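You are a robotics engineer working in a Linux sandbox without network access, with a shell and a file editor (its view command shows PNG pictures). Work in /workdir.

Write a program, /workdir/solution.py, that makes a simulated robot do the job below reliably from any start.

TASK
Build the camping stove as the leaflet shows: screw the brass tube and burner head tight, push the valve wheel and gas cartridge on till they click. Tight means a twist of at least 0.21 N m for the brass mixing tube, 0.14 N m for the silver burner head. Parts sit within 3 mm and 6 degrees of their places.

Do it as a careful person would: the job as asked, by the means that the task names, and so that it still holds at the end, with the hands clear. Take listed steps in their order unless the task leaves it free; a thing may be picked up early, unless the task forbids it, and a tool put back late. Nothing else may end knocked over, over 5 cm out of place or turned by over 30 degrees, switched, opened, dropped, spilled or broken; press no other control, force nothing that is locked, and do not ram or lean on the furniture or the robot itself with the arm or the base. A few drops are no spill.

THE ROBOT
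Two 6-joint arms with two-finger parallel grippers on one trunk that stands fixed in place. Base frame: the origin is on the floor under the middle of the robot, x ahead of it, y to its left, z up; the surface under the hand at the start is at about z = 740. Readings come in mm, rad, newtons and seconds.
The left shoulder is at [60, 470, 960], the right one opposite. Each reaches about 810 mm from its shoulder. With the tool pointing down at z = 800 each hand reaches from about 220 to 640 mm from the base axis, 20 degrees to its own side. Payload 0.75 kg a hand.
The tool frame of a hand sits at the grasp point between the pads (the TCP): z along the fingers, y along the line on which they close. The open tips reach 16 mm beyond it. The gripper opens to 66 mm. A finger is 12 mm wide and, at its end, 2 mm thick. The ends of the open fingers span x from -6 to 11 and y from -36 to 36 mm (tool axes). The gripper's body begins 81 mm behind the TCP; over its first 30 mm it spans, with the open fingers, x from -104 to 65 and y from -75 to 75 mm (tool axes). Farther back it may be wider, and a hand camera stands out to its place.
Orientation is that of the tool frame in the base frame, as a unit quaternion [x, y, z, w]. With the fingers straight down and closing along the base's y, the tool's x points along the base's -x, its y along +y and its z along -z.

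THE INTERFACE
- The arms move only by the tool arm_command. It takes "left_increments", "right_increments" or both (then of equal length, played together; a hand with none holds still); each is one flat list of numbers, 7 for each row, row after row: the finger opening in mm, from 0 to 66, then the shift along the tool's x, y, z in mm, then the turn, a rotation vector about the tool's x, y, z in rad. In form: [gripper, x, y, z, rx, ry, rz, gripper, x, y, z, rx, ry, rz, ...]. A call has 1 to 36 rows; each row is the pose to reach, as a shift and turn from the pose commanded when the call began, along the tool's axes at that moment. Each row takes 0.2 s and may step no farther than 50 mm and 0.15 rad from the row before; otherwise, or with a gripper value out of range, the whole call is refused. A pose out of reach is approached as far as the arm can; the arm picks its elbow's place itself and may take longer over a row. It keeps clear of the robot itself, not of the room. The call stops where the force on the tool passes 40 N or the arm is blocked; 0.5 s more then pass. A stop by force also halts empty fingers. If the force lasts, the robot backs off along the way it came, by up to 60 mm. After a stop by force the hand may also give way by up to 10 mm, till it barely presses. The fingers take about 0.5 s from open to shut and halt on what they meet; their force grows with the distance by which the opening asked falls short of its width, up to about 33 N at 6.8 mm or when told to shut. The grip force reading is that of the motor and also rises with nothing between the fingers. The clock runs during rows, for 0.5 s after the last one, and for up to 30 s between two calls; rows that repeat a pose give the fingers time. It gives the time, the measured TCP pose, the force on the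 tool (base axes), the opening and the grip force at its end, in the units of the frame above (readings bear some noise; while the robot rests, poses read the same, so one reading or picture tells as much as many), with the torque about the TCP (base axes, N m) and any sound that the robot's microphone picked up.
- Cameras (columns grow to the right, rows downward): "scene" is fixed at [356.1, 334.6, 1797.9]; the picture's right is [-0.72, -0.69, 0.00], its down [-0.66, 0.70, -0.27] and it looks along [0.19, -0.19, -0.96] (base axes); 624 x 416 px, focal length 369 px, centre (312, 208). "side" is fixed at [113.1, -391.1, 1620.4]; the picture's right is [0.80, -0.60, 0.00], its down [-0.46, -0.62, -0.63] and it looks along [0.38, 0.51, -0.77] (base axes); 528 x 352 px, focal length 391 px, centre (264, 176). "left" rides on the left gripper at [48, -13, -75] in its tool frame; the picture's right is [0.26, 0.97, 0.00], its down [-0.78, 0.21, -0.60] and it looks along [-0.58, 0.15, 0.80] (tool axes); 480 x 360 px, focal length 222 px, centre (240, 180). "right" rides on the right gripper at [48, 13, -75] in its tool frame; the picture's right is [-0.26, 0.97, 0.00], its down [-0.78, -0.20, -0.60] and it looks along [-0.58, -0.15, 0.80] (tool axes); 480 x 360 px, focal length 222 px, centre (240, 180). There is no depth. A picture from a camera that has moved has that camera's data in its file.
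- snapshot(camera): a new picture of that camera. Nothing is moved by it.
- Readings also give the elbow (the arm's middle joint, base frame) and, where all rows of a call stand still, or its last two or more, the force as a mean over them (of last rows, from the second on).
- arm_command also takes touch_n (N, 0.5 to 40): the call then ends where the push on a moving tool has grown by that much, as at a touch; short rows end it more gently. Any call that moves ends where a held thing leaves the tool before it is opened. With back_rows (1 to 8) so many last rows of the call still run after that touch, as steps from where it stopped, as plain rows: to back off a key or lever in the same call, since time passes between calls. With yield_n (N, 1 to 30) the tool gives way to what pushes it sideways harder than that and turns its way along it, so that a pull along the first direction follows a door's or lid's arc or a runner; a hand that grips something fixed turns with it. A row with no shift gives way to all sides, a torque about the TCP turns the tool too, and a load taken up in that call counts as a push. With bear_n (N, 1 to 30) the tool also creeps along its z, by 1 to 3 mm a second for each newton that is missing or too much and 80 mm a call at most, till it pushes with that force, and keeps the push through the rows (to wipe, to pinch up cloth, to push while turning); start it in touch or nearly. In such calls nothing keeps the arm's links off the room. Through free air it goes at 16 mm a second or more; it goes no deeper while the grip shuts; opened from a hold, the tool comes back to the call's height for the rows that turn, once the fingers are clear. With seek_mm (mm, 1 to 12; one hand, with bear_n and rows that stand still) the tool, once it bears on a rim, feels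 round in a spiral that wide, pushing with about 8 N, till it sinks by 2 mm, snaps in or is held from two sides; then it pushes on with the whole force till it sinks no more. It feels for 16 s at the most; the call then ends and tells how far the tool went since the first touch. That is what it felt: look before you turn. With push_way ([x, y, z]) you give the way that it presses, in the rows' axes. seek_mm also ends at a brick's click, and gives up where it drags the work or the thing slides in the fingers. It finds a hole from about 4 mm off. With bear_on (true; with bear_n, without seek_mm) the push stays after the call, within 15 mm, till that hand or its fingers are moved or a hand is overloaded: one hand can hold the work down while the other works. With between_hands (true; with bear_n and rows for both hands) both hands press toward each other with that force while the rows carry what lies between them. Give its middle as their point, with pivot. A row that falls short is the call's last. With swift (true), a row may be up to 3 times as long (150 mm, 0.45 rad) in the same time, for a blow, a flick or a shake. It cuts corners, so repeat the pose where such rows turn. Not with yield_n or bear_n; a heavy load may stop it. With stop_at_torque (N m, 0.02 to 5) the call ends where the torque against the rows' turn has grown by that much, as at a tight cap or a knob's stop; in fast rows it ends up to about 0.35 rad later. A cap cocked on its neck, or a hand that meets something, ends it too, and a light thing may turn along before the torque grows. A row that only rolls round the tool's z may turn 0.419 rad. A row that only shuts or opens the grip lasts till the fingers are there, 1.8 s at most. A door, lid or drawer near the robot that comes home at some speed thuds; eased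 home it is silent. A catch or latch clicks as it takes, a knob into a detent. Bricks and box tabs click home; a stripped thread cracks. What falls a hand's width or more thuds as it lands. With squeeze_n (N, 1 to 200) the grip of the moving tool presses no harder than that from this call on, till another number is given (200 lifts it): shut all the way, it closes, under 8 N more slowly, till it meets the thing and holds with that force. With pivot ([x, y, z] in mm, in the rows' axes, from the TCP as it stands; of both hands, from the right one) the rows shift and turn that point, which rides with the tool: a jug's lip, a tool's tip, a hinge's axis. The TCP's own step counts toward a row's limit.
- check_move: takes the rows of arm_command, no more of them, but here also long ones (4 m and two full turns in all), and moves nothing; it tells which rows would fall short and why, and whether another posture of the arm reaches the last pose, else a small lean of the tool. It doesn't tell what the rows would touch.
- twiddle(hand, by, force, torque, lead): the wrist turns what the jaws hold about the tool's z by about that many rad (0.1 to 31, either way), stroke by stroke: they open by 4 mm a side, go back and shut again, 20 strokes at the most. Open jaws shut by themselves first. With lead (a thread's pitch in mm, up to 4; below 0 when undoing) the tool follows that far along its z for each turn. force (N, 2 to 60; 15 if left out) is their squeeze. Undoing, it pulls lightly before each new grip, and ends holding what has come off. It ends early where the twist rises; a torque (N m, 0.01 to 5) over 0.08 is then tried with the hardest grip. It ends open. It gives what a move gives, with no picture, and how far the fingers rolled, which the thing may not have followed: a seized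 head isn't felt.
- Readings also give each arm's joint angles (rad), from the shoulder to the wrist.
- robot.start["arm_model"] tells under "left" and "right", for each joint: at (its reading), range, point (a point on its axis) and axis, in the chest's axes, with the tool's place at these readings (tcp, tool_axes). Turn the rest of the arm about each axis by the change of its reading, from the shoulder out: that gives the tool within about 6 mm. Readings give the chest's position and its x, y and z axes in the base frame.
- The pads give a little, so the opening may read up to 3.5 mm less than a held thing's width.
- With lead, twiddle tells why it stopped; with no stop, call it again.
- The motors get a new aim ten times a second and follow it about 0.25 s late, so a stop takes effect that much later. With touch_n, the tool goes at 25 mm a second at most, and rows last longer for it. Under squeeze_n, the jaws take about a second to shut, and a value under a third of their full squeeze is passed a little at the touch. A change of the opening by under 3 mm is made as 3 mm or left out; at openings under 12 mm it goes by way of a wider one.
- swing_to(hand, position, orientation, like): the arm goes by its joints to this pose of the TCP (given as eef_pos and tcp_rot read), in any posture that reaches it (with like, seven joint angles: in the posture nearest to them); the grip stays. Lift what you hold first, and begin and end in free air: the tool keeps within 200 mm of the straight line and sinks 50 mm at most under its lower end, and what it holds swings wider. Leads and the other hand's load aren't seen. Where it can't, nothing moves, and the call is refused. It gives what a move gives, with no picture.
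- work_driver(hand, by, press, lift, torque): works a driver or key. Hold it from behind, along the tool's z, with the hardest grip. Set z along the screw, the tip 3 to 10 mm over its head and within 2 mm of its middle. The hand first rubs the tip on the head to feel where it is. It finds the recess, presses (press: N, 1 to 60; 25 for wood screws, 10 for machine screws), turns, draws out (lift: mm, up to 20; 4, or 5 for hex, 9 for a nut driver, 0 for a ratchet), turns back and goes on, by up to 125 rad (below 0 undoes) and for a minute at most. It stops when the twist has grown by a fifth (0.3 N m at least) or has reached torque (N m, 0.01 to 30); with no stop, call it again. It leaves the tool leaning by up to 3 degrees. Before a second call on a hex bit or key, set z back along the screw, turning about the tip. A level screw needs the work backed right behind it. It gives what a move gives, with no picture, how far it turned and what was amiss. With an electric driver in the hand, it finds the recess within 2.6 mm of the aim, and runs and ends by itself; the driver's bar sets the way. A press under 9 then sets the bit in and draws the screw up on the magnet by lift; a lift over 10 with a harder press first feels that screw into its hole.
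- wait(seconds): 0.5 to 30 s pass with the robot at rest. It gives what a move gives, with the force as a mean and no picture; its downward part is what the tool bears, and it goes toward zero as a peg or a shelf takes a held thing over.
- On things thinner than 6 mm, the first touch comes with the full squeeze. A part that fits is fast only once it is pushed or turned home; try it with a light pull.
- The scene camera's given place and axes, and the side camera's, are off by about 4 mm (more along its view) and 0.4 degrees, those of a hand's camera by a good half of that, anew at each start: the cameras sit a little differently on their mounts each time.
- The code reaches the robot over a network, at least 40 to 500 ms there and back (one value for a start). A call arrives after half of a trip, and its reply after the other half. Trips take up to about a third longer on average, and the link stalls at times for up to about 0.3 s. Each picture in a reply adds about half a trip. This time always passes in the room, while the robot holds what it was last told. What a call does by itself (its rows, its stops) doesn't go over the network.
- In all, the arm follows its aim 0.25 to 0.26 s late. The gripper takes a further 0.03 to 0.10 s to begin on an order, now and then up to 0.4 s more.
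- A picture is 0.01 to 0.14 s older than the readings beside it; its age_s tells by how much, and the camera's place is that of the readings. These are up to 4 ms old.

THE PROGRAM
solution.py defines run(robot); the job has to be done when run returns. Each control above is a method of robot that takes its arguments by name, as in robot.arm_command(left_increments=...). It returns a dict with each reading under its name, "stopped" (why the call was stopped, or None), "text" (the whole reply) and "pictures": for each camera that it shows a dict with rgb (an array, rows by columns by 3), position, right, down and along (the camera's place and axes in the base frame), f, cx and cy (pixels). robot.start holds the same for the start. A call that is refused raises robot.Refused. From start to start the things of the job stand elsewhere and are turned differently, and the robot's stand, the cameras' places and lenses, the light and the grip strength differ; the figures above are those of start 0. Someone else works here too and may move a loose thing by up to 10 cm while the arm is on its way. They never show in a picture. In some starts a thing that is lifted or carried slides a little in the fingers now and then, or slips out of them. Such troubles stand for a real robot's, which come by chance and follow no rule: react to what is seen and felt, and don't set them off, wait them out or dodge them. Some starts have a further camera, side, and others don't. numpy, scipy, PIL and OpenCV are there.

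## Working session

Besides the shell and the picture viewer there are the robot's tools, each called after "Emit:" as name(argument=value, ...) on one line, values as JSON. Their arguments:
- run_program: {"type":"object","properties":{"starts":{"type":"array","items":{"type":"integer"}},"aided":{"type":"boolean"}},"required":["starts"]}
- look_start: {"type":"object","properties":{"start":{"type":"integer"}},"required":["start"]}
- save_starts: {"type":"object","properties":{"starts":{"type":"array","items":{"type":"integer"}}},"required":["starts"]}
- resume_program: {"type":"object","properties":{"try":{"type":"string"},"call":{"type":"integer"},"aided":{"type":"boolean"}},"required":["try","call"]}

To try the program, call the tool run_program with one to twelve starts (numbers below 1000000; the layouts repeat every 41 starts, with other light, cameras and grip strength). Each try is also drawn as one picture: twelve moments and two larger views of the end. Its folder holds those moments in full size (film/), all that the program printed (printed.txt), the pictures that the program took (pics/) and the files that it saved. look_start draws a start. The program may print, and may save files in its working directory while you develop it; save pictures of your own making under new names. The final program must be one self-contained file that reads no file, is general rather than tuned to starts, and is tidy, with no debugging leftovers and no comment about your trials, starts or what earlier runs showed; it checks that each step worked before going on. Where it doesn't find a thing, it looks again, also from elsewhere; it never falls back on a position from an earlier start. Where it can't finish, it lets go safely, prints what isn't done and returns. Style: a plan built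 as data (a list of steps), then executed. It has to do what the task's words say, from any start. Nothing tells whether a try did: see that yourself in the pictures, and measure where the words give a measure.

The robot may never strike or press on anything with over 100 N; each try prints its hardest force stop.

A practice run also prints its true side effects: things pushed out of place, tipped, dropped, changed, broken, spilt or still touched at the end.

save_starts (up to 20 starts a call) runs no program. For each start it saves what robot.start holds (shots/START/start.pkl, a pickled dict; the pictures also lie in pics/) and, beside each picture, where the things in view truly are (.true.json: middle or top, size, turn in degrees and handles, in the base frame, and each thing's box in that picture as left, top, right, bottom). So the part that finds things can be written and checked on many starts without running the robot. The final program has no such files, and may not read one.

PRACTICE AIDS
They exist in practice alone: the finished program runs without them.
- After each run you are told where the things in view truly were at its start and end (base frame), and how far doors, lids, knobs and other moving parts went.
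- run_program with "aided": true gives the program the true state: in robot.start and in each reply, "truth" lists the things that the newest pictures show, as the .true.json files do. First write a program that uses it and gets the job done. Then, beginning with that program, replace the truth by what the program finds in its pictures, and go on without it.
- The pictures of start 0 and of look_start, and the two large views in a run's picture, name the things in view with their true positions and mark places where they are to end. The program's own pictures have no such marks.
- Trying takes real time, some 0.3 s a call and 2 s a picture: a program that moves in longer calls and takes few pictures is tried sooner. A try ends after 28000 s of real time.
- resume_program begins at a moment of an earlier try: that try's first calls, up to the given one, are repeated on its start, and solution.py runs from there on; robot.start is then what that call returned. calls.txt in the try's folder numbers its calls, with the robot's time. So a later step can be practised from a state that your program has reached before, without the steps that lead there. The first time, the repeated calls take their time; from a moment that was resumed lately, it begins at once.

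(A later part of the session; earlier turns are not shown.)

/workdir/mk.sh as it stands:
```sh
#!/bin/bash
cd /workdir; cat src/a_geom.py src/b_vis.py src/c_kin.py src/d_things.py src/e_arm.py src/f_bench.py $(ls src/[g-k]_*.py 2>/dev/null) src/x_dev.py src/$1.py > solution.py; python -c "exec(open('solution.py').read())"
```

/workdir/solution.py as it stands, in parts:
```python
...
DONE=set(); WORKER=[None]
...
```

```bash
cd /workdir && cat src/g_grasp.py
```

```text
# ---------------------------------------------------------------- choosing hands and grasps
LIFT = np.array([0, 0, 22.0])
PADS = np.array([3.0, 0, 13])
LYING = spread(1.0, 1.0, 0.2, 0.2, 0.2, 1.0)
RACKED = carried(spread(0.5, 0.3, 0.2, 4, 0.5, 1.0), shift(z=-4))


def pinch(tip, tilt, heading=0.0):
    """The tool's pose with the middle of the finger ends at tip, leaning about its closing line."""
    return pose(tip) @ turn(EZ, heading) @ turn(EY, tilt) @ DOWN @ shift(-3, 0, -16)


class Sort:
    """A sort of part: its width in the fingers, the opening and the room (mm) to take it with, its grasps as
    (tool pose in the part, cost), how many of its turns look alike, and the poses in which it may lie about.
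    """

    def __init__(self, width, opening, room, grasps, turns, rests=(np.eye(4),), doubt=LYING):
        self.width, self.opening, self.room, self.rests, self.doubt = width, opening, room, rests, doubt
        self.flat = width < 6
        self.least_room = 1 if self.flat else -3  # at a pinch, a finger may brush past something
        self.grasps = sorted(grasps, key=lambda grasp: grasp[1])
        self.turns = [turn(EZ, 2 * np.pi * k / turns) for k in range(turns)]


def swivels(T, angles):
    return [turn(EZ, angle * DEG) @ T for angle in angles]


def round_grasps(middle, least, headings=(0.0,)):
    """Grasps across an upright round part: the pads at height middle, the ends above least."""
    grasps = []
    for tilt in np.arange(-50, 51, 10) * DEG:
        height = max(middle - 8 * np.cos(tilt), least + 6 * abs(np.sin(tilt)))
        for heading in headings:
            tip = rot(EZ * heading) @ [-5 * np.sin(tilt), 0, height]
            grasps.append((pinch(tip, tilt, heading), 6 * tilt ** 2))
    return grasps


def plate_grasps(points, tilts):
    """Grasps of a plate by its faces, with the pads at these (x, z, cost)."""
    return [(pinch((x - 6 * np.sin(tilt), 0, z - 6 * np.cos(tilt)), tilt), cost + 1.5 * tilt ** 2)
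            for x, z, cost in points for tilt in np.array(tilts) * DEG]


def blind(grasp):
    """Whether the fingers hide a plate's foot from the hand's camera in this grasp."""
    foot = put(inv(grasp), [(-8, 0, 0), (8, 0, 0)]) - [48, 0, -75]
    return (np.abs(foot[:, 0] / foot[:, 2] + 0.17) > 0.22).all()


def cartridge_grasps():
    """Grasps across the cartridge; the tool lies at right angles to it or leans along it."""
    return [(shift(z=z) @ turn(EY, np.pi / 2 + tilt) @ shift(z=-beyond) @ pinch((0, 0, 0), 0),
             ((z - 100) / 25) ** 2 + 2 * tilt ** 2 + (14 - beyond) / 4)
            for z in (100, 120, 140) for tilt in np.arange(-45, 46, 15) * DEG for beyond in (14, 9, 5, 3)]


def pot_arm_grasps():
    grasps = plate_grasps([(0, 48, 0), (0, 32, 1), (0, 61, 2)], range(-80, 81, 10))
    return grasps + [(turn(EZ, np.pi) @ G, cost) for G, cost in grasps]


def petal_grasps():
    points = [(0, 38, 0), (0, 48, 1), (15, 41, 2), (-15, 41, 2), (12, 28, 2), (-12, 28, 2)]
    return plate_grasps(points, range(-90, 91, 10))


SORTS = {
    DISH: Sort(54.1, 66, 3, round_grasps(9, 5.6, (0.0, np.pi)), 3, swivels(np.eye(4), range(0, 120, 5))),
    TUBE: Sort(19.6, 40, 4, round_grasps(16, 6.5), 24),
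    HEAD: Sort(42.2, 60, 1.5, round_grasps(6, 2.4, (0.0, 7.5 * DEG)), 24),
    WHEEL: Sort(25, 42, 2.5, round_grasps(11, 3.5), 24),
    POT_ARM: Sort(3, 22, 6, pot_arm_grasps(), 1, doubt=RACKED),
    PETAL: Sort(2, 20, 6, petal_grasps(), 2, doubt=RACKED),
    CARTRIDGE: Sort(65, 66, 4, cartridge_grasps(), 36, swivels(shift(0, 92, 32.5) @ turn(EX, np.pi / 2), range(0, 360, 5)),
                    spread(1, 1, 2, 0.5, 0.5, 0.01)),
}


def way_out(thing):
    """The shift that takes a part clear of what it stands on or in."""
    return LIFT[2] * thing.T[:3, 2] if SORTS[thing.shape].flat and thing.T[2, 2] > 0.8 else LIFT


class Way:
    """How a hand holds a part at some place: which of its like turns, the grasp and the posture."""

    def __init__(self, arm, place, turn, grasp, cost, q):
        self.arm, self.turn, self.grasp, self.cost, self.q = arm, turn, grasp, cost, q
        self.T, self.lean = place @ turn, np.eye(4)


def easiest(ways):
    """The least cost of the ways in a dict."""
    return min((way.cost for way in ways.values()), default=np.inf)


def cheapest(plans):
    """The best of some plans (cost, way, way)."""
    return min(plans, key=lambda plan: plan[0], default=(np.inf, None, None))


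class Planner:
    """Finds the hands, grasps and postures in which a part can be taken, passed on and set down."""

    def __init__(self, bench):
        self.bench = bench
        self.awkward = []  # (arm, posture) that couldn't be got to
        self.blocked = []  # (spot, radius) of the board on which no part is to be stood

    def strain(self, arm, q):
        """The cost of a posture: it grows toward the ends of the arm's reach and of its joints."""
        if q is None:
            return np.inf
        stretch = arm.chain.stretch(arm.chain.tool(q))
        room = np.minimum(q - arm.chain.low, arm.chain.high - q)[[1, 3, 4, 5]].min()
        failures = sum(hand is arm and np.abs(q - bad).max() < 0.3 for hand, bad in self.awkward)
        return (max(0, stretch - 575) / 15) ** 2 + (max(0, 0.5 - room) / 0.3) ** 2 + (max(0, 0.5 - abs(q[4])) / 0.3) ** 2 \
            + (max(0, 90 - arm.chain.elbow_room(q)) / 35) ** 2 + 0.03 * q[5] ** 2 + 0.2 * q[3] ** 2 + 2 * failures

    def way(self, arm, thing, place, turns, grasp, out, back=45):
        """The easiest way to hold a part at a place, in one of these turns, or None.

        out is the shift (board axes) that takes the part clear; the open hand leaves backward.
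        """
        sort, bench = SORTS[thing.shape], self.bench
        ignore = thing, bench.other(arm)
        postures = [(S, arm.solve(place @ S @ grasp)) for S in turns]
        ways = [Way(arm, place, S, grasp, self.strain(arm, q), q) for S, q in postures if q is not None]
        best = None
        for way in sorted(ways, key=lambda way: way.cost):
            if best and way.cost >= best.cost:
                break
            tool = way.T @ grasp
            stops = [(tool @ shift(z=-far), sort.opening) for far in range(0, back + 1, 15)]
            stops += [(pose(out * share) @ tool, sort.width) for share in (1, 0.5) if out.any()]
            room = sort.room
            for T, opening in stops:
                q = arm.solve(T, way.q)
                inside = q is not None and np.abs(q - way.q).max() < 0.7 and arm.chain.elbow_room(q) > 20
                room = bench.clearance(arm, q, opening, ignore=ignore, limit=room) if inside else -np.inf
                if room < sort.least_room:
                    break
            else:
                way.cost += 4 * (1 - max(room, 1) / sort.room) ** 2 + (room < 1) * (25 - 4 * room)
                best = way if not best or way.cost < best.cost else best
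        return best

    def options(self, thing, place, out):
        """The easiest way to hold a part at a place, for each hand and grasp."""
        sort, ways = SORTS[thing.shape], {}
        for arm, (k, (grasp, cost)) in itertools.product(self.bench.arms, enumerate(sort.grasps)):
            way = self.way(arm, thing, place, sort.turns, grasp, out)
            if way:
                way.cost += cost / 2
                ways[arm, k] = way
        return ways

    def carries(self, thing, place, out):
        """The way to bring a held part to a place, if there is one; a plate may come leaning a little."""
        key, ways = (thing.holder, None), []
        for angle in (0, 2.5, -2.5) if SORTS[thing.shape].flat else (0,):
            lean = turn(EY, angle * DEG)
            way = self.way(thing.holder, thing, place @ lean, SORTS[thing.shape].turns, inv(thing.rest), out)
            if way:
                way.cost, way.lean = way.cost + abs(angle) / 3, lean
                ways.append(way)
        return {key: min(ways, key=lambda way: way.cost)} if ways else {}

    def takes(self, thing):
        """The ways to take a part where it is."""
        if thing.holder:
            return {(thing.holder, None): Way(thing.holder, thing.T, np.eye(4), inv(thing.rest), 0, thing.holder.q)}
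        return self.options(thing, thing.T, way_out(thing))

    def direct(self, takes, sets):
        """The best plan to take and set down with the same hand and grasp."""
        return cheapest((takes[key].cost + sets[key].cost, takes[key], sets[key]) for key in takes if key in sets)

    @property
    def spots(self):
        """Spots of the board, those first that are near both shoulders."""
        return sorted((np.array([x, y, 0.0]) for x in range(-135, 136, 10) for y in range(-450, 120, 10)),
                      key=lambda spot: max(arm.distance(spot) for arm in self.bench.arms))

    def free_spots(self, thing):
        """Poses in which a part has room to stand on the board."""
        others = [other for other in self.bench.things.values() if other is not thing and other.shape not in (TABLE, BOARD)]
        given = []
        for spot in self.spots:
            if all(np.linalg.norm(spot - other) > radius for other, radius in given + self.blocked) \
                    and apart(thing.shape, pose(spot + EZ), RACKS, np.eye(4), 10) >= 10 \
                    and all(apart(thing.shape, pose(spot), other.shape, other.T, 12) >= 12 for other in others):
                given.append((spot, 25))
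                yield pose(spot) @ turn(EZ, len(given) * 25 * DEG)

    def halt(self, thing, takes, sets):
        """The best plan to stand a part on the board on its way: (cost, way to take it, way to stand it)."""
        plans = []
        for T in self.free_spots(thing):
            there = self.options(thing, T, LIFT)
            held = self.carries(thing, T, LIFT) if thing.holder else there
            cost, take, set_down = self.direct(takes, held)
            plans.append((cost + self.direct(there, sets)[0], take, set_down))
            if len(plans) >= (5 if cheapest(plans)[0] < 8 else 15):
                break
        return cheapest(plans)

    def meeting(self, thing, takes, sets):
        """The best plan to pass a part on in the air: (cost, way to take it, the two hands' ways there)."""
        sort, plans = SORTS[thing.shape], []
        # If a held part needs a new grasp, the other hand may keep it meanwhile.
        spare = [Way(self.bench.other(thing.holder), thing.T, np.eye(4), grasp, 8 + cost, None)
                 for grasp, cost in sort.grasps if thing.holder]
        pairs = sorted(((a, b) for a in takes.values() for b in [*sets.values(), *spare] if a.arm is not b.arm),
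                       key=lambda pair: pair[0].cost + pair[1].cost)
        stages = [(0, 0, sort.width, sort.width)] + [(one, two, *openings) for far in (0, 20) for one, two, openings in (
            (0, far, (sort.width, sort.opening)), (far, 0, (sort.opening, sort.width)))]
        roomy = ((a, b, S) for a, b in pairs for S in sort.turns
                 if np.linalg.norm(put(a.grasp, PADS) - put(S @ b.grasp, PADS)) > 17
                 and all(apart(hand_shape(round(first), 30), a.grasp @ shift(z=-one),
                               hand_shape(round(second)), S @ b.grasp @ shift(z=-two), 6) >= 6
                         for one, two, first, second in stages))
        for a, b, S in itertools.islice(roomy, 10):
            for heading, tilt in itertools.product(range(0, 360, 20), range(-60, 61, 20)):
                T = inv(a.arm.board) @ shift(370, 0, 950) @ turn(EZ, heading * DEG) @ turn(EY, tilt * DEG)
                ways = [Way(way.arm, T, U, way.grasp, 0, way.arm.solve(T @ U @ way.grasp))
                        for way, U in ((a, np.eye(4)), (b, S))]
                cost = a.cost + b.cost
                for way in ways:
                    along = (way.T @ way.grasp)[:3, 2]
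                    cost += self.strain(way.arm, way.q) + 3 * max(0, along[2] + 0.4)
                    cost += 3 * max(0, along[1] * np.sign(way.arm.chain.shoulder[1]) + 0.3)
                plans.append((cost, a, ways))
        return cheapest(plans)

    def stroke(self, thing):
        """The best plan to turn a round part: (cost, way at the start of a stroke, angle of the stroke)."""
        sort, plans = SORTS[thing.shape], []
        place, step = pose(thing.T[:3, 3]), 2 * np.pi / len(sort.turns)
        for arm, (grasp, cost) in itertools.product(self.bench.arms, sort.grasps):
            if cheapest(plans)[0] < cost + 2:
                continue
            ways = [self.way(arm, thing, place, [S], grasp, np.zeros(3), back=15) for S in sort.turns]
            for first, way in enumerate(ways):
                run = [way]
                while way and len(run) < 12:
                    after = ways[first - len(run)]
                    if not after or np.abs(after.q - run[-1].q).max() > 0.6:
                        break
                    run.append(after)
                    angle = step * (len(run) - 1)
                    plans.append((cost + 6 / angle + max(way.cost for way in run), run[0], angle))
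        return cheapest(plans)
```

```bash
cd /workdir && cat > mkall.sh <<'EOF'
#!/bin/bash
# mock on many layouts, one at a time, on a private copy of solution.py
export OMP_NUM_THREADS=1; mkdir -p v/all; cp solution.py v/all/solution.py; cd v/all; ln -sfn ../../shots .; : > out.txt
for n in "$@"; do nice python ../../mock.py $n 2>&1 | grep -v "cartridge doesn't click" | cut -c1-150 | tail -8 >> out.txt; cp notes.txt notes_$n.txt; done; echo DONE >> out.txt
EOF
chmod +x mkall.sh; ./mk.sh e14; (nohup ./mkall.sh 33 $(seq 0 22) $(seq 24 29) 31 32 $(seq 34 39) > /dev/null 2>&1 &)
```

```text
(no output)
```

Emit:
run_program(starts=[505,506,511,513,515,516,518,519,520,521,523,525])

```text
start 505: the program ran to its end; ended at 2790 s after 1036 calls; force stops 152, the hardest at 40 N; side effects: none; picture: runs/039_start505/film.png
truly, at the start (base frame, mm): black slotted dish middle [545.0, -223.0, 763.0], turned 14.0 degrees; steel pot arm middle [473.0, 489.0, 789.0], turned 0.0 degrees; steel pot arm middle [473.0, 439.0, 789.0], turned 0.0 degrees; steel pot arm middle [473.0, 389.0, 789.0], turned 0.0 degrees; gold wind petal middle [608.0, 524.0, 784.0], turned 0.0 degrees; gold wind petal middle [608.0, 484.0, 784.0], turned 0.0 degrees; gold wind petal middle [608.0, 444.0, 784.0], turned 0.0 degrees; gold wind petal middle [608.0, 404.0, 784.0], turned 0.0 degrees; gold wind petal middle [608.0, 364.0, 784.0], turned 0.0 degrees; gold wind petal middle [608.0, 324.0, 784.0], turned 0.0 degrees; brass mixing tube middle [499.0, 8.0, 772.0], turned -108.0 degrees; silver burner head middle [591.0, 41.0, 762.0], turned 178.0 degrees; black valve wheel middle [545.0, -77.0, 763.0], turned -97.0 degrees; blue gas cartridge middle [673.0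, -33.0, 787.0], turned -180.0 degrees; orange stove body middle [558.0, 167.0, 786.0], turned -90.0 degrees; stove board middle [558.0, 140.0, 753.0], turned -90.0 degrees
truly, at the end (base frame, mm): black slotted dish middle [511.0, 193.0, 801.0], turned 35.0 degrees; steel pot arm middle [471.0, 165.0, 831.0], turned -145.0 degrees; steel pot arm middle [506.0, 243.0, 831.0], turned 96.0 degrees; steel pot arm middle [556.0, 173.0, 831.0], turned -25.0 degrees; gold wind petal middle [537.0, 248.0, 825.0], turned -25.0 degrees; gold wind petal middle [571.0, 199.0, 825.0], turned -85.0 degrees; gold wind petal middle [476.0, 243.0, 825.0], turned 35.0 degrees; gold wind petal middle [450.0, 188.0, 825.0], turned -85.0 degrees; gold wind petal middle [485.0, 138.0, 825.0], turned -25.0 degrees; gold wind petal middle [546.0, 143.0, 825.0], turned 35.0 degrees; brass mixing tube middle [511.0, 193.0, 823.0], turned -96.0 degrees; silver burner head middle [511.0, 193.0, 838.0], turned -122.0 degrees; black valve wheel middle [519.0, 100.0, 816.0], turned -81.0 degrees; blue gas cartridge middle [456.0, -22.0, 787.0], turned 126.0 degrees; green hiking shorts middle [629.0, -542.0, 773.0], its own corners (two of the hem, then the upper outer ends) [[581.0, -532.0, 741.0], [587.0, -649.0, 741.0], [696.0, -664.0, 745.0], [722.0, -515.0, 743.0]], the middle of its top edge [651.0, -619.0, 741.0], 19% lying open
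Trying again: the right hand was stopped: stopped in row 5 (right hand): the force on the tool passed its limit at 40 N (the readings are from after the stop); the commanded pose is now the measured one.
Trying again: the right hand was stopped: stopped in row 9 (right hand): the force on the tool passed its limit at 40 N (the readings are from after the stop); the commanded pose is now the measured one.
Trying again: the right hand was stopped: stopped in row 6 (right hand): the force on the tool passed its limit at 40 N (the readings are from after the stop); the commanded pose is now the measured one.
Trying again: the right hand was stopped: stopped in row 14 (right hand): the force on the tool passed its limit at 40 N (the readings are from after the stop); the commanded pose is now the measured one.
Trying again: the right hand was stopped: stopped in row 10 (right hand): the force on the tool passed its limit at 40 N (the readings are from after the stop); the commanded pose is now the measured one.
Trying again: the right hand was stopped: stopped in row 5 (right hand): the force on the tool passed its limit at 40 N (the readings are from after the stop); the commanded pose is now the measured one.
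Stopping: the right hand was stopped: stopped in row 6 (right hand): the force on the tool passed its limit at 40 N (the readings are from after the stop); the commanded pose is now the measured one.
Not done: cartridge.

start 506: the program ran to its end; ended at 2116 s after 898 calls; force stops 0; side effects: none; picture: runs/039_start506/film.png
truly, at the start (base frame, mm): black slotted dish middle [394.0, -321.0, 763.0], turned -116.0 degrees; steel pot arm middle [424.0, 389.0, 789.0], turned 0.0 degrees; steel pot arm middle [424.0, 339.0, 789.0], turned 0.0 degrees; steel pot arm middle [424.0, 289.0, 789.0], turned 0.0 degrees; gold wind petal middle [558.0, 424.0, 784.0], turned 0.0 degrees; gold wind petal middle [558.0, 384.0, 784.0], turned 0.0 degrees; gold wind petal middle [558.0, 344.0, 784.0], turned 0.0 degrees; gold wind petal middle [558.0, 304.0, 784.0], turned 0.0 degrees; gold wind petal middle [558.0, 264.0, 784.0], turned 0.0 degrees; gold wind petal middle [558.0, 224.0, 784.0], turned 0.0 degrees; brass mixing tube middle [373.0, -32.0, 772.0], turned 50.0 degrees; silver burner head middle [354.0, -189.0, 762.0], turned -11.0 degrees; black valve wheel middle [487.0, -130.0, 763.0], turned 103.0 degrees; blue gas cartridge middle [623.0, -133.0, 787.0], turned -180.0 degrees; orange stove body middle [508.0, 66.0, 786.0], turned -90.0 degrees; stove board middle [508.0, 40.0, 753.0], turned -90.0 degrees
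truly, at the end (base frame, mm): black slotted dish middle [462.0, 95.0, 801.0], turned 34.0 degrees; steel pot arm middle [420.0, 68.0, 831.0], turned -146.0 degrees; steel pot arm middle [459.0, 144.0, 831.0], turned 94.0 degrees; steel pot arm middle [505.0, 71.0, 831.0], turned -26.0 degrees; gold wind petal middle [488.0, 149.0, 825.0], turned -26.0 degrees; gold wind petal middle [523.0, 100.0, 825.0], turned -86.0 degrees; gold wind petal middle [428.0, 145.0, 825.0], turned -146.0 degrees; gold wind petal middle [401.0, 90.0, 825.0], turned -86.0 degrees; gold wind petal middle [435.0, 40.0, 825.0], turned -26.0 degrees; gold wind petal middle [496.0, 44.0, 825.0], turned -146.0 degrees; brass mixing tube middle [462.0, 95.0, 823.0], turned 62.0 degrees; silver burner head middle [462.0, 95.0, 838.0], turned 43.0 degrees; black valve wheel middle [469.0, 1.0, 816.0], turned 130.0 degrees; blue gas cartridge middle [477.0, -111.0, 788.0], turned 65.0 degrees; green hiking shorts middle [579.0, -643.0, 773.0], its own corners (two of the hem, then the upper outer ends) [[531.0, -633.0, 741.0], [537.0, -750.0, 741.0], [646.0, -764.0, 745.0], [672.0, -615.0, 743.0]], the middle of its top edge [600.0, -719.0, 741.0], 19% lying open
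Trying again: the petal 2 doesn't go into its seat.
The stove is built.

start 511: the program ran to its end; ended at 2358 s after 981 calls; force stops 0; side effects: none; picture: runs/039_start511/film.png
truly, at the start (base frame, mm): black slotted dish middle [324.0, -411.0, 763.0], turned -68.0 degrees; steel pot arm middle [374.0, 289.0, 789.0], turned 0.0 degrees; steel pot arm middle [374.0, 239.0, 789.0], turned 0.0 degrees; steel pot arm middle [374.0, 189.0, 789.0], turned 0.0 degrees; gold wind petal middle [508.0, 324.0, 784.0], turned 0.0 degrees; gold wind petal middle [508.0, 284.0, 784.0], turned 0.0 degrees; gold wind petal middle [508.0, 244.0, 784.0], turned 0.0 degrees; gold wind petal middle [508.0, 204.0, 784.0], turned 0.0 degrees; gold wind petal middle [508.0, 164.0, 784.0], turned 0.0 degrees; gold wind petal middle [508.0, 124.0, 784.0], turned 0.0 degrees; brass mixing tube middle [351.0, -112.0, 772.0], turned -78.0 degrees; silver burner head middle [369.0, -290.0, 762.0], turned 90.0 degrees; black valve wheel middle [439.0, -256.0, 763.0], turned -155.0 degrees; blue gas cartridge middle [573.0, -233.0, 787.0], turned -180.0 degrees; orange stove body middle [458.0, -34.0, 786.0], turned -90.0 degrees; stove board middle [458.0, -60.0, 753.0], turned -90.0 degrees
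truly, at the end (base frame, mm): black slotted dish middle [458.0, -1.0, 801.0], turned 149.0 degrees; steel pot arm middle [414.0, -23.0, 831.0], turned -151.0 degrees; steel pot arm middle [459.0, 49.0, 831.0], turned 89.0 degrees; steel pot arm middle [501.0, -26.0, 831.0], turned -31.0 degrees; gold wind petal middle [490.0, 52.0, 825.0], turned -31.0 degrees; gold wind petal middle [519.0, -2.0, 825.0], turned -91.0 degrees; gold wind petal middle [429.0, 52.0, 825.0], turned -151.0 degrees; gold wind petal middle [398.0, 0.0, 825.0], turned -91.0 degrees; gold wind petal middle [428.0, -53.0, 825.0], turned -31.0 degrees; gold wind petal middle [488.0, -54.0, 825.0], turned -151.0 degrees; brass mixing tube middle [458.0, 0.0, 823.0], turned -125.0 degrees; silver burner head middle [458.0, 0.0, 838.0], turned 52.0 degrees; black valve wheel middle [457.0, -94.0, 816.0], turned -110.0 degrees; blue gas cartridge middle [455.0, -206.0, 788.0], turned 158.0 degrees; green hiking shorts middle [529.0, -743.0, 773.0], its own corners (two of the hem, then the upper outer ends) [[481.0, -733.0, 741.0], [487.0, -850.0, 741.0], [596.0, -864.0, 745.0], [622.0, -715.0, 743.0]], the middle of its top edge [550.0, -819.0, 741.0], 19% lying open
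Trying again: the pot arm 1 doesn't go into its seat.
The stove is built.

start 513: the program ran to its end; ended at 1017 s after 333 calls; force stops 0; side effects: none; picture: runs/039_start513/film.png
truly, at the start (base frame, mm): black slotted dish middle [588.0, -298.0, 763.0], turned -71.0 degrees; steel pot arm middle [474.0, 439.0, 789.0], turned 0.0 degrees; steel pot arm middle [474.0, 389.0, 789.0], turned 0.0 degrees; steel pot arm middle [474.0, 339.0, 789.0], turned 0.0 degrees; gold wind petal middle [608.0, 474.0, 784.0], turned 0.0 degrees; gold wind petal middle [608.0, 434.0, 784.0], turned 0.0 degrees; gold wind petal middle [608.0, 394.0, 784.0], turned 0.0 degrees; gold wind petal middle [608.0, 354.0, 784.0], turned 0.0 degrees; gold wind petal middle [608.0, 314.0, 784.0], turned 0.0 degrees; gold wind petal middle [608.0, 274.0, 784.0], turned 0.0 degrees; brass mixing tube middle [668.0, 104.0, 772.0], turned -172.0 degrees; silver burner head middle [554.0, -170.0, 762.0], turned 116.0 degrees; black valve wheel middle [524.0, -40.0, 763.0], turned -80.0 degrees; blue gas cartridge middle [673.0, -83.0, 787.0], turned -180.0 degrees; orange stove body middle [558.0, 116.0, 786.0], turned -90.0 degrees; stove board middle [558.0, 90.0, 753.0], turned -90.0 degrees
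truly, at the end (base frame, mm): black slotted dish middle [510.0, 145.0, 801.0], turned 35.0 degrees; steel pot arm middle [402.0, 426.0, 789.0], turned 5.0 degrees; steel pot arm middle [406.0, 376.0, 789.0], turned 5.0 degrees; steel pot arm middle [410.0, 327.0, 789.0], turned 5.0 degrees; gold wind petal middle [533.0, 470.0, 784.0], turned 5.0 degrees; gold wind petal middle [536.0, 430.0, 784.0], turned 5.0 degrees; gold wind petal middle [540.0, 390.0, 784.0], turned 5.0 degrees; gold wind petal middle [543.0, 350.0, 784.0], turned 5.0 degrees; gold wind petal middle [547.0, 311.0, 784.0], turned 5.0 degrees; gold wind petal middle [550.0, 271.0, 784.0], turned 5.0 degrees; brass mixing tube middle [625.0, 108.0, 772.0], turned -167.0 degrees; silver burner head middle [536.0, -175.0, 762.0], turned 121.0 degrees; black valve wheel middle [494.0, -48.0, 763.0], turned -75.0 degrees; blue gas cartridge middle [646.0, -78.0, 787.0], turned -174.0 degrees; green hiking shorts middle [629.0, -593.0, 773.0], its own corners (two of the hem, then the upper outer ends) [[581.0, -583.0, 741.0], [587.0, -700.0, 741.0], [696.0, -714.0, 745.0], [722.0, -565.0, 743.0]], the middle of its top edge [650.0, -669.0, 741.0], 19% lying open
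Trying again: the tube isn't to be found.
Trying again: the tube isn't to be found.
Trying again: the tube isn't to be found.
Trying again: the tube isn't to be found.
Trying again: the tube isn't to be found.
Trying again: the tube isn't to be found.
Stopping: the tube isn't to be found.
Not done: tube, head, wheel, pot arm 1, pot arm 2, pot arm 3, petal 1, petal 2, petal 3, petal 4, petal 5, petal 6, cartridge.

start 515: the program ran to its end; ended at 2782 s after 1127 calls; force stops 30, the hardest at 40 N; side effects: none; picture: runs/039_start515/film.png
truly, at the start (base frame, mm): black slotted dish middle [605.0, -282.0, 763.0], turned -47.0 degrees; steel pot arm middle [474.0, 489.0, 789.0], turned 0.0 degrees; steel pot arm middle [474.0, 439.0, 789.0], turned 0.0 degrees; steel pot arm middle [474.0, 389.0, 789.0], turned 0.0 degrees; gold wind petal middle [608.0, 524.0, 784.0], turned 0.0 degrees; gold wind petal middle [608.0, 484.0, 784.0], turned 0.0 degrees; gold wind petal middle [608.0, 444.0, 784.0], turned 0.0 degrees; gold wind petal middle [608.0, 404.0, 784.0], turned 0.0 degrees; gold wind petal middle [608.0, 364.0, 784.0], turned 0.0 degrees; gold wind petal middle [608.0, 324.0, 784.0], turned 0.0 degrees; brass mixing tube middle [398.0, 70.0, 772.0], turned 178.0 degrees; silver burner head middle [491.0, -72.0, 762.0], turned 100.0 degrees; black valve wheel middle [506.0, -19.0, 763.0], turned -101.0 degrees; blue gas cartridge middle [673.0, -33.0, 787.0], turned -180.0 degrees; orange stove body middle [558.0, 166.0, 786.0], turned -90.0 degrees; stove board middle [558.0, 140.0, 753.0], turned -90.0 degrees
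truly, at the end (base frame, mm): black slotted dish middle [512.0, 192.0, 801.0], turned -86.0 degrees; steel pot arm middle [470.0, 166.0, 831.0], turned -146.0 degrees; steel pot arm middle [508.0, 241.0, 831.0], turned 94.0 degrees; steel pot arm middle [557.0, 171.0, 831.0], turned -26.0 degrees; gold wind petal middle [538.0, 247.0, 825.0], turned -26.0 degrees; gold wind petal middle [573.0, 197.0, 825.0], turned -86.0 degrees; gold wind petal middle [478.0, 242.0, 825.0], turned 34.0 degrees; gold wind petal middle [452.0, 187.0, 825.0], turned -86.0 degrees; gold wind petal middle [486.0, 137.0, 825.0], turned -26.0 degrees; gold wind petal middle [546.0, 142.0, 825.0], turned 34.0 degrees; brass mixing tube middle [512.0, 192.0, 823.0], turned 171.0 degrees; silver burner head middle [512.0, 192.0, 838.0], turned 115.0 degrees; black valve wheel middle [520.0, 99.0, 816.0], turned -70.0 degrees; blue gas cartridge middle [527.0, -13.0, 788.0], turned -177.0 degrees; green hiking shorts middle [629.0, -543.0, 773.0], its own corners (two of the hem, then the upper outer ends) [[581.0, -533.0, 741.0], [587.0, -650.0, 741.0], [696.0, -664.0, 745.0], [722.0, -515.0, 743.0]], the middle of its top edge [650.0, -619.0, 741.0], 19% lying open
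Trying again: the dish isn't where it was.
Trying again: there is no free way for the right hand.
Trying again: the wheel doesn't click.
Trying again: the stove had stuck aslant in its nest.
Trying again: the petal 2 doesn't go into its seat.
Trying again: the petal 5 doesn't go into its seat.
Trying again: the right hand was stopped: stopped in row 7 (right hand): the force on the tool passed its limit at 40 N (the readings are from after the stop); the commanded pose is now the measured one.
Trying again: the right hand was stopped: stopped in row 13 (right hand): the force on the tool passed its limit at 40 N (the readings are from after the stop); the commanded pose is now the measured one.
Trying again: the right hand was stopped: stopped in row 5 (right hand): the force on the tool passed its limit at 40 N (the readings are from after the stop); the commanded pose is now the measured one.
The stove is built.

start 516: the program ran to its end; ended at 2080 s after 934 calls; force stops 0; side effects: none; picture: runs/039_start516/film.png
truly, at the start (base frame, mm): black slotted dish middle [495.0, -303.0, 763.0], turned -168.0 degrees; steel pot arm middle [424.0, 439.0, 789.0], turned 0.0 degrees; steel pot arm middle [424.0, 389.0, 789.0], turned 0.0 degrees; steel pot arm middle [424.0, 339.0, 789.0], turned 0.0 degrees; gold wind petal middle [558.0, 474.0, 784.0], turned 0.0 degrees; gold wind petal middle [558.0, 434.0, 784.0], turned 0.0 degrees; gold wind petal middle [558.0, 394.0, 784.0], turned 0.0 degrees; gold wind petal middle [558.0, 354.0, 784.0], turned 0.0 degrees; gold wind petal middle [558.0, 314.0, 784.0], turned 0.0 degrees; gold wind petal middle [558.0, 274.0, 784.0], turned 0.0 degrees; brass mixing tube middle [355.0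, -164.0, 772.0], turned 150.0 degrees; silver burner head middle [394.0, 147.0, 762.0], turned 163.0 degrees; black valve wheel middle [400.0, 55.0, 763.0], turned 75.0 degrees; blue gas cartridge middle [623.0, -83.0, 787.0], turned -180.0 degrees; orange stove body middle [508.0, 116.0, 786.0], turned -90.0 degrees; stove board middle [508.0, 90.0, 753.0], turned -90.0 degrees
truly, at the end (base frame, mm): black slotted dish middle [449.0, 128.0, 809.0], turned -148.0 degrees; steel pot arm middle [406.0, 153.0, 839.0], turned 152.0 degrees; steel pot arm middle [494.0, 154.0, 838.0], turned 32.0 degrees; steel pot arm middle [452.0, 78.0, 839.0], turned -88.0 degrees; gold wind petal middle [510.0, 133.0, 833.0], turned -86.0 degrees; gold wind petal middle [481.0, 76.0, 833.0], turned -148.0 degrees; gold wind petal middle [479.0, 181.0, 833.0], turned -30.0 degrees; gold wind petal middle [418.0, 180.0, 833.0], turned -149.0 degrees; gold wind petal middle [388.0, 127.0, 833.0], turned -89.0 degrees; gold wind petal middle [420.0, 74.0, 833.0], turned 152.0 degrees; brass mixing tube middle [449.0, 127.0, 831.0], turned 139.0 degrees; silver burner head middle [449.0, 127.0, 846.0], turned 94.0 degrees; black valve wheel middle [369.0, 78.0, 824.0], turned 30.0 degrees; blue gas cartridge middle [389.0, -297.0, 788.0], turned 100.0 degrees; green hiking shorts middle [579.0, -593.0, 773.0], its own corners (two of the hem, then the upper outer ends) [[531.0, -583.0, 741.0], [537.0, -700.0, 741.0], [646.0, -714.0, 745.0], [672.0, -565.0, 743.0]], the middle of its top edge [600.0, -669.0, 741.0], 19% lying open
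Trying again: the petal 4 doesn't go into its seat.
Trying again: the cartridge doesn't click.
Trying again: the cartridge doesn't click.
Trying again: the cartridge doesn't click.
Trying again: the right hand doesn't get to where it should.
Trying again: the cartridge doesn't click.
Trying again: the cartridge doesn't click.
Stopping: the cartridge doesn't click.
Not done: cartridge.

start 518: the program ran to its end; ended at 2069 s after 771 calls; force stops 0; side effects: none; picture: runs/039_start518/film.png
truly, at the start (base frame, mm): black slotted dish middle [506.0, -251.0, 763.0], turned 172.0 degrees; steel pot arm middle [374.0, 489.0, 789.0], turned 0.0 degrees; steel pot arm middle [374.0, 439.0, 789.0], turned 0.0 degrees; steel pot arm middle [374.0, 389.0, 789.0], turned 0.0 degrees; gold wind petal middle [508.0, 524.0, 784.0], turned 0.0 degrees; gold wind petal middle [508.0, 484.0, 784.0], turned 0.0 degrees; gold wind petal middle [508.0, 444.0, 784.0], turned 0.0 degrees; gold wind petal middle [508.0, 404.0, 784.0], turned 0.0 degrees; gold wind petal middle [508.0, 364.0, 784.0], turned 0.0 degrees; gold wind petal middle [508.0, 324.0, 784.0], turned 0.0 degrees; brass mixing tube middle [303.0, -60.0, 772.0], turned 128.0 degrees; silver burner head middle [490.0, 8.0, 762.0], turned -63.0 degrees; black valve wheel middle [334.0, -129.0, 763.0], turned 21.0 degrees; blue gas cartridge middle [573.0, -33.0, 787.0], turned -180.0 degrees; orange stove body middle [458.0, 166.0, 786.0], turned -90.0 degrees; stove board middle [458.0, 140.0, 753.0], turned -90.0 degrees
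truly, at the end (base frame, mm): black slotted dish middle [458.0, 200.0, 801.0], turned -91.0 degrees; steel pot arm middle [415.0, 175.0, 831.0], turned -151.0 degrees; steel pot arm middle [459.0, 249.0, 831.0], turned 89.0 degrees; steel pot arm middle [501.0, 175.0, 831.0], turned -30.0 degrees; gold wind petal middle [489.0, 252.0, 825.0], turned -30.0 degrees; gold wind petal middle [519.0, 199.0, 825.0], turned -91.0 degrees; gold wind petal middle [428.0, 252.0, 825.0], turned 30.0 degrees; gold wind petal middle [398.0, 200.0, 825.0], turned -91.0 degrees; gold wind petal middle [427.0, 147.0, 825.0], turned -31.0 degrees; gold wind petal middle [488.0, 147.0, 825.0], turned 29.0 degrees; brass mixing tube middle [458.0, 200.0, 823.0], turned 129.0 degrees; silver burner head middle [458.0, 200.0, 838.0], turned -57.0 degrees; black valve wheel middle [457.0, 106.0, 816.0], turned 21.0 degrees; blue gas cartridge middle [456.0, -6.0, 788.0], turned 179.0 degrees; green hiking shorts middle [529.0, -543.0, 773.0], its own corners (two of the hem, then the upper outer ends) [[481.0, -533.0, 741.0], [487.0, -650.0, 741.0], [596.0, -664.0, 745.0], [622.0, -515.0, 743.0]], the middle of its top edge [550.0, -619.0, 741.0], 19% lying open; orange stove body middle [458.0, 166.0, 787.0], turned -91.0 degrees
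Trying again: the dish isn't where it was.
Trying again: the stove had stuck aslant in its nest.
The stove is built.

start 519: the program ran to its end; ended at 3030 s after 1049 calls; force stops 0; side effects: none; picture: runs/039_start519/film.png
truly, at the start (base frame, mm): black slotted dish middle [487.0, -473.0, 763.0], turned -65.0 degrees; steel pot arm middle [374.0, 289.0, 789.0], turned 0.0 degrees; steel pot arm middle [374.0, 239.0, 789.0], turned 0.0 degrees; steel pot arm middle [374.0, 189.0, 789.0], turned 0.0 degrees; gold wind petal middle [508.0, 324.0, 784.0], turned 0.0 degrees; gold wind petal middle [508.0, 284.0, 784.0], turned 0.0 degrees; gold wind petal middle [508.0, 244.0, 784.0], turned 0.0 degrees; gold wind petal middle [508.0, 204.0, 784.0], turned 0.0 degrees; gold wind petal middle [508.0, 164.0, 784.0], turned 0.0 degrees; gold wind petal middle [508.0, 124.0, 784.0], turned 0.0 degrees; brass mixing tube middle [324.0, -265.0, 772.0], turned -24.0 degrees; silver burner head middle [306.0, -91.0, 762.0], turned -122.0 degrees; black valve wheel middle [430.0, -206.0, 763.0], turned 124.0 degrees; blue gas cartridge middle [573.0, -233.0, 787.0], turned -180.0 degrees; orange stove body middle [458.0, -34.0, 786.0], turned -90.0 degrees; stove board middle [458.0, -60.0, 753.0], turned -90.0 degrees
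truly, at the end (base frame, mm): black slotted dish middle [459.0, -1.0, 801.0], turned -90.0 degrees; steel pot arm middle [418.0, -28.0, 831.0], turned -150.0 degrees; steel pot arm middle [460.0, 51.0, 831.0], turned 90.0 degrees; steel pot arm middle [503.0, -24.0, 831.0], turned -30.0 degrees; gold wind petal middle [490.0, 51.0, 825.0], turned -30.0 degrees; gold wind petal middle [520.0, -2.0, 825.0], turned -90.0 degrees; gold wind petal middle [429.0, 51.0, 825.0], turned -150.0 degrees; gold wind petal middle [399.0, -1.0, 825.0], turned -90.0 degrees; gold wind petal middle [429.0, -54.0, 825.0], turned -30.0 degrees; gold wind petal middle [490.0, -54.0, 825.0], turned -150.0 degrees; brass mixing tube middle [459.0, -1.0, 823.0], turned -124.0 degrees; silver burner head middle [459.0, -1.0, 838.0], turned -170.0 degrees; black valve wheel middle [459.0, -95.0, 816.0], turned 162.0 degrees; blue gas cartridge middle [450.0, -210.0, 788.0], turned 136.0 degrees; green hiking shorts middle [529.0, -743.0, 773.0], its own corners (two of the hem, then the upper outer ends) [[481.0, -733.0, 741.0], [487.0, -850.0, 741.0], [596.0, -864.0, 745.0], [622.0, -715.0, 743.0]], the middle of its top edge [550.0, -819.0, 741.0], 19% lying open
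Trying again: the petal 6 doesn't go into its seat.
The stove is built.

start 520: the program ran to its end; ended at 2198 s after 893 calls; force stops 0; side effects: none; picture: runs/039_start520/film.png
truly, at the start (base frame, mm): black slotted dish middle [498.0, -357.0, 763.0], turned 23.0 degrees; steel pot arm middle [374.0, 389.0, 789.0], turned 0.0 degrees; steel pot arm middle [374.0, 339.0, 789.0], turned 0.0 degrees; steel pot arm middle [374.0, 289.0, 789.0], turned 0.0 degrees; gold wind petal middle [508.0, 424.0, 784.0], turned 0.0 degrees; gold wind petal middle [508.0, 384.0, 784.0], turned 0.0 degrees; gold wind petal middle [508.0, 344.0, 784.0], turned 0.0 degrees; gold wind petal middle [508.0, 304.0, 784.0], turned 0.0 degrees; gold wind petal middle [508.0, 264.0, 784.0], turned 0.0 degrees; gold wind petal middle [508.0, 224.0, 784.0], turned 0.0 degrees; brass mixing tube middle [298.0, 2.0, 772.0], turned 68.0 degrees; silver burner head middle [356.0, 71.0, 762.0], turned -131.0 degrees; black valve wheel middle [488.0, -198.0, 763.0], turned -78.0 degrees; blue gas cartridge middle [573.0, -133.0, 787.0], turned -180.0 degrees; orange stove body middle [458.0, 66.0, 786.0], turned -90.0 degrees; stove board middle [458.0, 40.0, 753.0], turned -90.0 degrees
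truly, at the end (base frame, mm): black slotted dish middle [458.0, 101.0, 802.0], turned 149.0 degrees; steel pot arm middle [414.0, 79.0, 833.0], turned -151.0 degrees; steel pot arm middle [460.0, 152.0, 831.0], turned 89.0 degrees; steel pot arm middle [501.0, 79.0, 833.0], turned -31.0 degrees; gold wind petal middle [488.0, 155.0, 825.0], turned -31.0 degrees; gold wind petal middle [519.0, 101.0, 826.0], turned -91.0 degrees; gold wind petal middle [428.0, 155.0, 825.0], turned 29.0 degrees; gold wind petal middle [397.0, 103.0, 826.0], turned -91.0 degrees; gold wind petal middle [427.0, 50.0, 828.0], turned -31.0 degrees; gold wind petal middle [488.0, 49.0, 828.0], turned -151.0 degrees; brass mixing tube middle [458.0, 102.0, 824.0], turned 53.0 degrees; silver burner head middle [458.0, 103.0, 840.0], turned -180.0 degrees; black valve wheel middle [457.0, 8.0, 820.0], turned -74.0 degrees; blue gas cartridge middle [455.0, -106.0, 790.0], turned 85.0 degrees; green hiking shorts middle [529.0, -643.0, 773.0], its own corners (two of the hem, then the upper outer ends) [[481.0, -633.0, 741.0], [487.0, -750.0, 741.0], [596.0, -764.0, 745.0], [622.0, -615.0, 743.0]], the middle of its top edge [550.0, -719.0, 741.0], 19% lying open
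Trying again: the stove had stuck aslant in its nest.
The stove is built.

start 521: the program ran to its end; ended at 2227 s after 927 calls; force stops 2, the hardest at 40 N; side effects: none; picture: runs/039_start521/film.png
truly, at the start (base frame, mm): black slotted dish middle [416.0, -229.0, 763.0], turned 58.0 degrees; steel pot arm middle [374.0, 489.0, 789.0], turned 0.0 degrees; steel pot arm middle [374.0, 439.0, 789.0], turned 0.0 degrees; steel pot arm middle [374.0, 389.0, 789.0], turned 0.0 degrees; gold wind petal middle [508.0, 524.0, 784.0], turned 0.0 degrees; gold wind petal middle [508.0, 484.0, 784.0], turned 0.0 degrees; gold wind petal middle [508.0, 444.0, 784.0], turned 0.0 degrees; gold wind petal middle [508.0, 404.0, 784.0], turned 0.0 degrees; gold wind petal middle [508.0, 364.0, 784.0], turned 0.0 degrees; gold wind petal middle [508.0, 324.0, 784.0], turned 0.0 degrees; brass mixing tube middle [499.0, -41.0, 772.0], turned -32.0 degrees; silver burner head middle [350.0, 42.0, 762.0], turned -69.0 degrees; black valve wheel middle [402.0, -27.0, 763.0], turned -180.0 degrees; blue gas cartridge middle [573.0, -33.0, 787.0], turned -180.0 degrees; stove board middle [458.0, 140.0, 753.0], turned -90.0 degrees; orange stove body middle [458.0, 166.0, 786.0], turned -90.0 degrees
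truly, at the end (base frame, mm): black slotted dish middle [458.0, 200.0, 801.0], turned 150.0 degrees; steel pot arm middle [414.0, 178.0, 831.0], turned -150.0 degrees; steel pot arm middle [457.0, 250.0, 831.0], turned 90.0 degrees; steel pot arm middle [500.0, 175.0, 831.0], turned -30.0 degrees; gold wind petal middle [489.0, 253.0, 825.0], turned -30.0 degrees; gold wind petal middle [519.0, 200.0, 825.0], turned -90.0 degrees; gold wind petal middle [429.0, 253.0, 825.0], turned 30.0 degrees; gold wind petal middle [398.0, 201.0, 825.0], turned -90.0 degrees; gold wind petal middle [427.0, 148.0, 825.0], turned -30.0 degrees; gold wind petal middle [488.0, 147.0, 825.0], turned 30.0 degrees; brass mixing tube middle [459.0, 200.0, 823.0], turned 3.0 degrees; silver burner head middle [459.0, 200.0, 838.0], turned -72.0 degrees; black valve wheel middle [458.0, 106.0, 816.0], turned -168.0 degrees; blue gas cartridge middle [457.0, -6.0, 788.0], turned 6.0 degrees; green hiking shorts middle [529.0, -543.0, 773.0], its own corners (two of the hem, then the upper outer ends) [[481.0, -533.0, 741.0], [487.0, -650.0, 741.0], [596.0, -664.0, 745.0], [622.0, -515.0, 743.0]], the middle of its top edge [550.0, -619.0, 741.0], 19% lying open; orange stove body middle [459.0, 167.0, 786.0], turned -90.0 degrees
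Trying again: the stove had stuck aslant in its nest.
Trying again: the petal 3 doesn't go into its seat.
Trying again: the cartridge doesn't sit right.
The stove is built.

start 523: the program ran to its end; ended at 2512 s after 898 calls; force stops 0; side effects: none; picture: runs/039_start523/film.png
truly, at the start (base frame, mm): black slotted dish middle [350.0, -378.0, 763.0], turned 129.0 degrees; steel pot arm middle [373.0, 339.0, 789.0], turned 0.0 degrees; steel pot arm middle [373.0, 289.0, 789.0], turned 0.0 degrees; steel pot arm middle [373.0, 239.0, 789.0], turned 0.0 degrees; gold wind petal middle [508.0, 374.0, 784.0], turned 0.0 degrees; gold wind petal middle [508.0, 334.0, 784.0], turned 0.0 degrees; gold wind petal middle [508.0, 294.0, 784.0], turned 0.0 degrees; gold wind petal middle [508.0, 254.0, 784.0], turned 0.0 degrees; gold wind petal middle [508.0, 214.0, 784.0], turned 0.0 degrees; gold wind petal middle [508.0, 174.0, 784.0], turned 0.0 degrees; brass mixing tube middle [414.0, -217.0, 772.0], turned -89.0 degrees; silver burner head middle [394.0, -139.0, 762.0], turned 51.0 degrees; black valve wheel middle [358.0, -75.0, 763.0], turned 141.0 degrees; blue gas cartridge middle [573.0, -183.0, 787.0], turned -180.0 degrees; stove board middle [458.0, -10.0, 753.0], turned -90.0 degrees; orange stove body middle [458.0, 17.0, 786.0], turned -90.0 degrees
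truly, at the end (base frame, mm): black slotted dish middle [458.0, 50.0, 801.0], turned -91.0 degrees; steel pot arm middle [415.0, 26.0, 831.0], turned -151.0 degrees; steel pot arm middle [459.0, 99.0, 831.0], turned 89.0 degrees; steel pot arm middle [501.0, 25.0, 831.0], turned -30.0 degrees; gold wind petal middle [490.0, 102.0, 825.0], turned -31.0 degrees; gold wind petal middle [519.0, 49.0, 825.0], turned -90.0 degrees; gold wind petal middle [428.0, 103.0, 825.0], turned -151.0 degrees; gold wind petal middle [397.0, 50.0, 825.0], turned -90.0 degrees; gold wind petal middle [428.0, -2.0, 825.0], turned -31.0 degrees; gold wind petal middle [488.0, -3.0, 825.0], turned -151.0 degrees; brass mixing tube middle [458.0, 50.0, 823.0], turned 0.0 degrees; silver burner head middle [458.0, 50.0, 838.0], turned 129.0 degrees; black valve wheel middle [457.0, -44.0, 816.0], turned 141.0 degrees; blue gas cartridge middle [456.0, -155.0, 788.0], turned 103.0 degrees; green hiking shorts middle [529.0, -692.0, 773.0], its own corners (two of the hem, then the upper outer ends) [[482.0, -682.0, 741.0], [487.0, -799.0, 741.0], [596.0, -814.0, 745.0], [622.0, -665.0, 743.0]], the middle of its top edge [551.0, -769.0, 741.0], 19% lying open
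Trying again: the dish slipped out of the right hand.
The stove is built.

start 525: the program ran to its end; ended at 2211 s after 943 calls; force stops 0; side effects: none; picture: runs/039_start525/film.png
truly, at the start (base frame, mm): black slotted dish middle [474.0, -327.0, 763.0], turned 80.0 degrees; steel pot arm middle [373.0, 389.0, 789.0], turned 0.0 degrees; steel pot arm middle [373.0, 339.0, 789.0], turned 0.0 degrees; steel pot arm middle [373.0, 289.0, 789.0], turned 0.0 degrees; gold wind petal middle [508.0, 424.0, 784.0], turned 0.0 degrees; gold wind petal middle [508.0, 384.0, 784.0], turned 0.0 degrees; gold wind petal middle [508.0, 344.0, 784.0], turned 0.0 degrees; gold wind petal middle [508.0, 304.0, 784.0], turned 0.0 degrees; gold wind petal middle [508.0, 264.0, 784.0], turned 0.0 degrees; gold wind petal middle [508.0, 224.0, 784.0], turned 0.0 degrees; brass mixing tube middle [354.0, -209.0, 772.0], turned -98.0 degrees; silver burner head middle [302.0, 42.0, 762.0], turned -24.0 degrees; black valve wheel middle [587.0, 3.0, 763.0], turned -39.0 degrees; blue gas cartridge middle [573.0, -133.0, 787.0], turned -180.0 degrees; orange stove body middle [458.0, 67.0, 786.0], turned -90.0 degrees; stove board middle [458.0, 40.0, 753.0], turned -90.0 degrees
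truly, at the end (base frame, mm): black slotted dish middle [458.0, 101.0, 801.0], turned 149.0 degrees; steel pot arm middle [413.0, 79.0, 832.0], turned -151.0 degrees; steel pot arm middle [458.0, 150.0, 831.0], turned 90.0 degrees; steel pot arm middle [501.0, 78.0, 832.0], turned -31.0 degrees; gold wind petal middle [488.0, 154.0, 825.0], turned -31.0 degrees; gold wind petal middle [518.0, 101.0, 825.0], turned -91.0 degrees; gold wind petal middle [428.0, 154.0, 825.0], turned 29.0 degrees; gold wind petal middle [397.0, 102.0, 825.0], turned -91.0 degrees; gold wind petal middle [426.0, 49.0, 826.0], turned -31.0 degrees; gold wind petal middle [488.0, 48.0, 826.0], turned -151.0 degrees; brass mixing tube middle [458.0, 101.0, 824.0], turned -78.0 degrees; silver burner head middle [458.0, 101.0, 839.0], turned -17.0 degrees; black valve wheel middle [457.0, 7.0, 817.0], turned -68.0 degrees; blue gas cartridge middle [455.0, -106.0, 789.0], turned 145.0 degrees; green hiking shorts middle [529.0, -642.0, 773.0], its own corners (two of the hem, then the upper outer ends) [[482.0, -632.0, 741.0], [487.0, -749.0, 741.0], [596.0, -764.0, 745.0], [622.0, -615.0, 743.0]], the middle of its top edge [551.0, -719.0, 741.0], 19% lying open
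Trying again: the stove had stuck aslant in its nest.
The stove is built.
```

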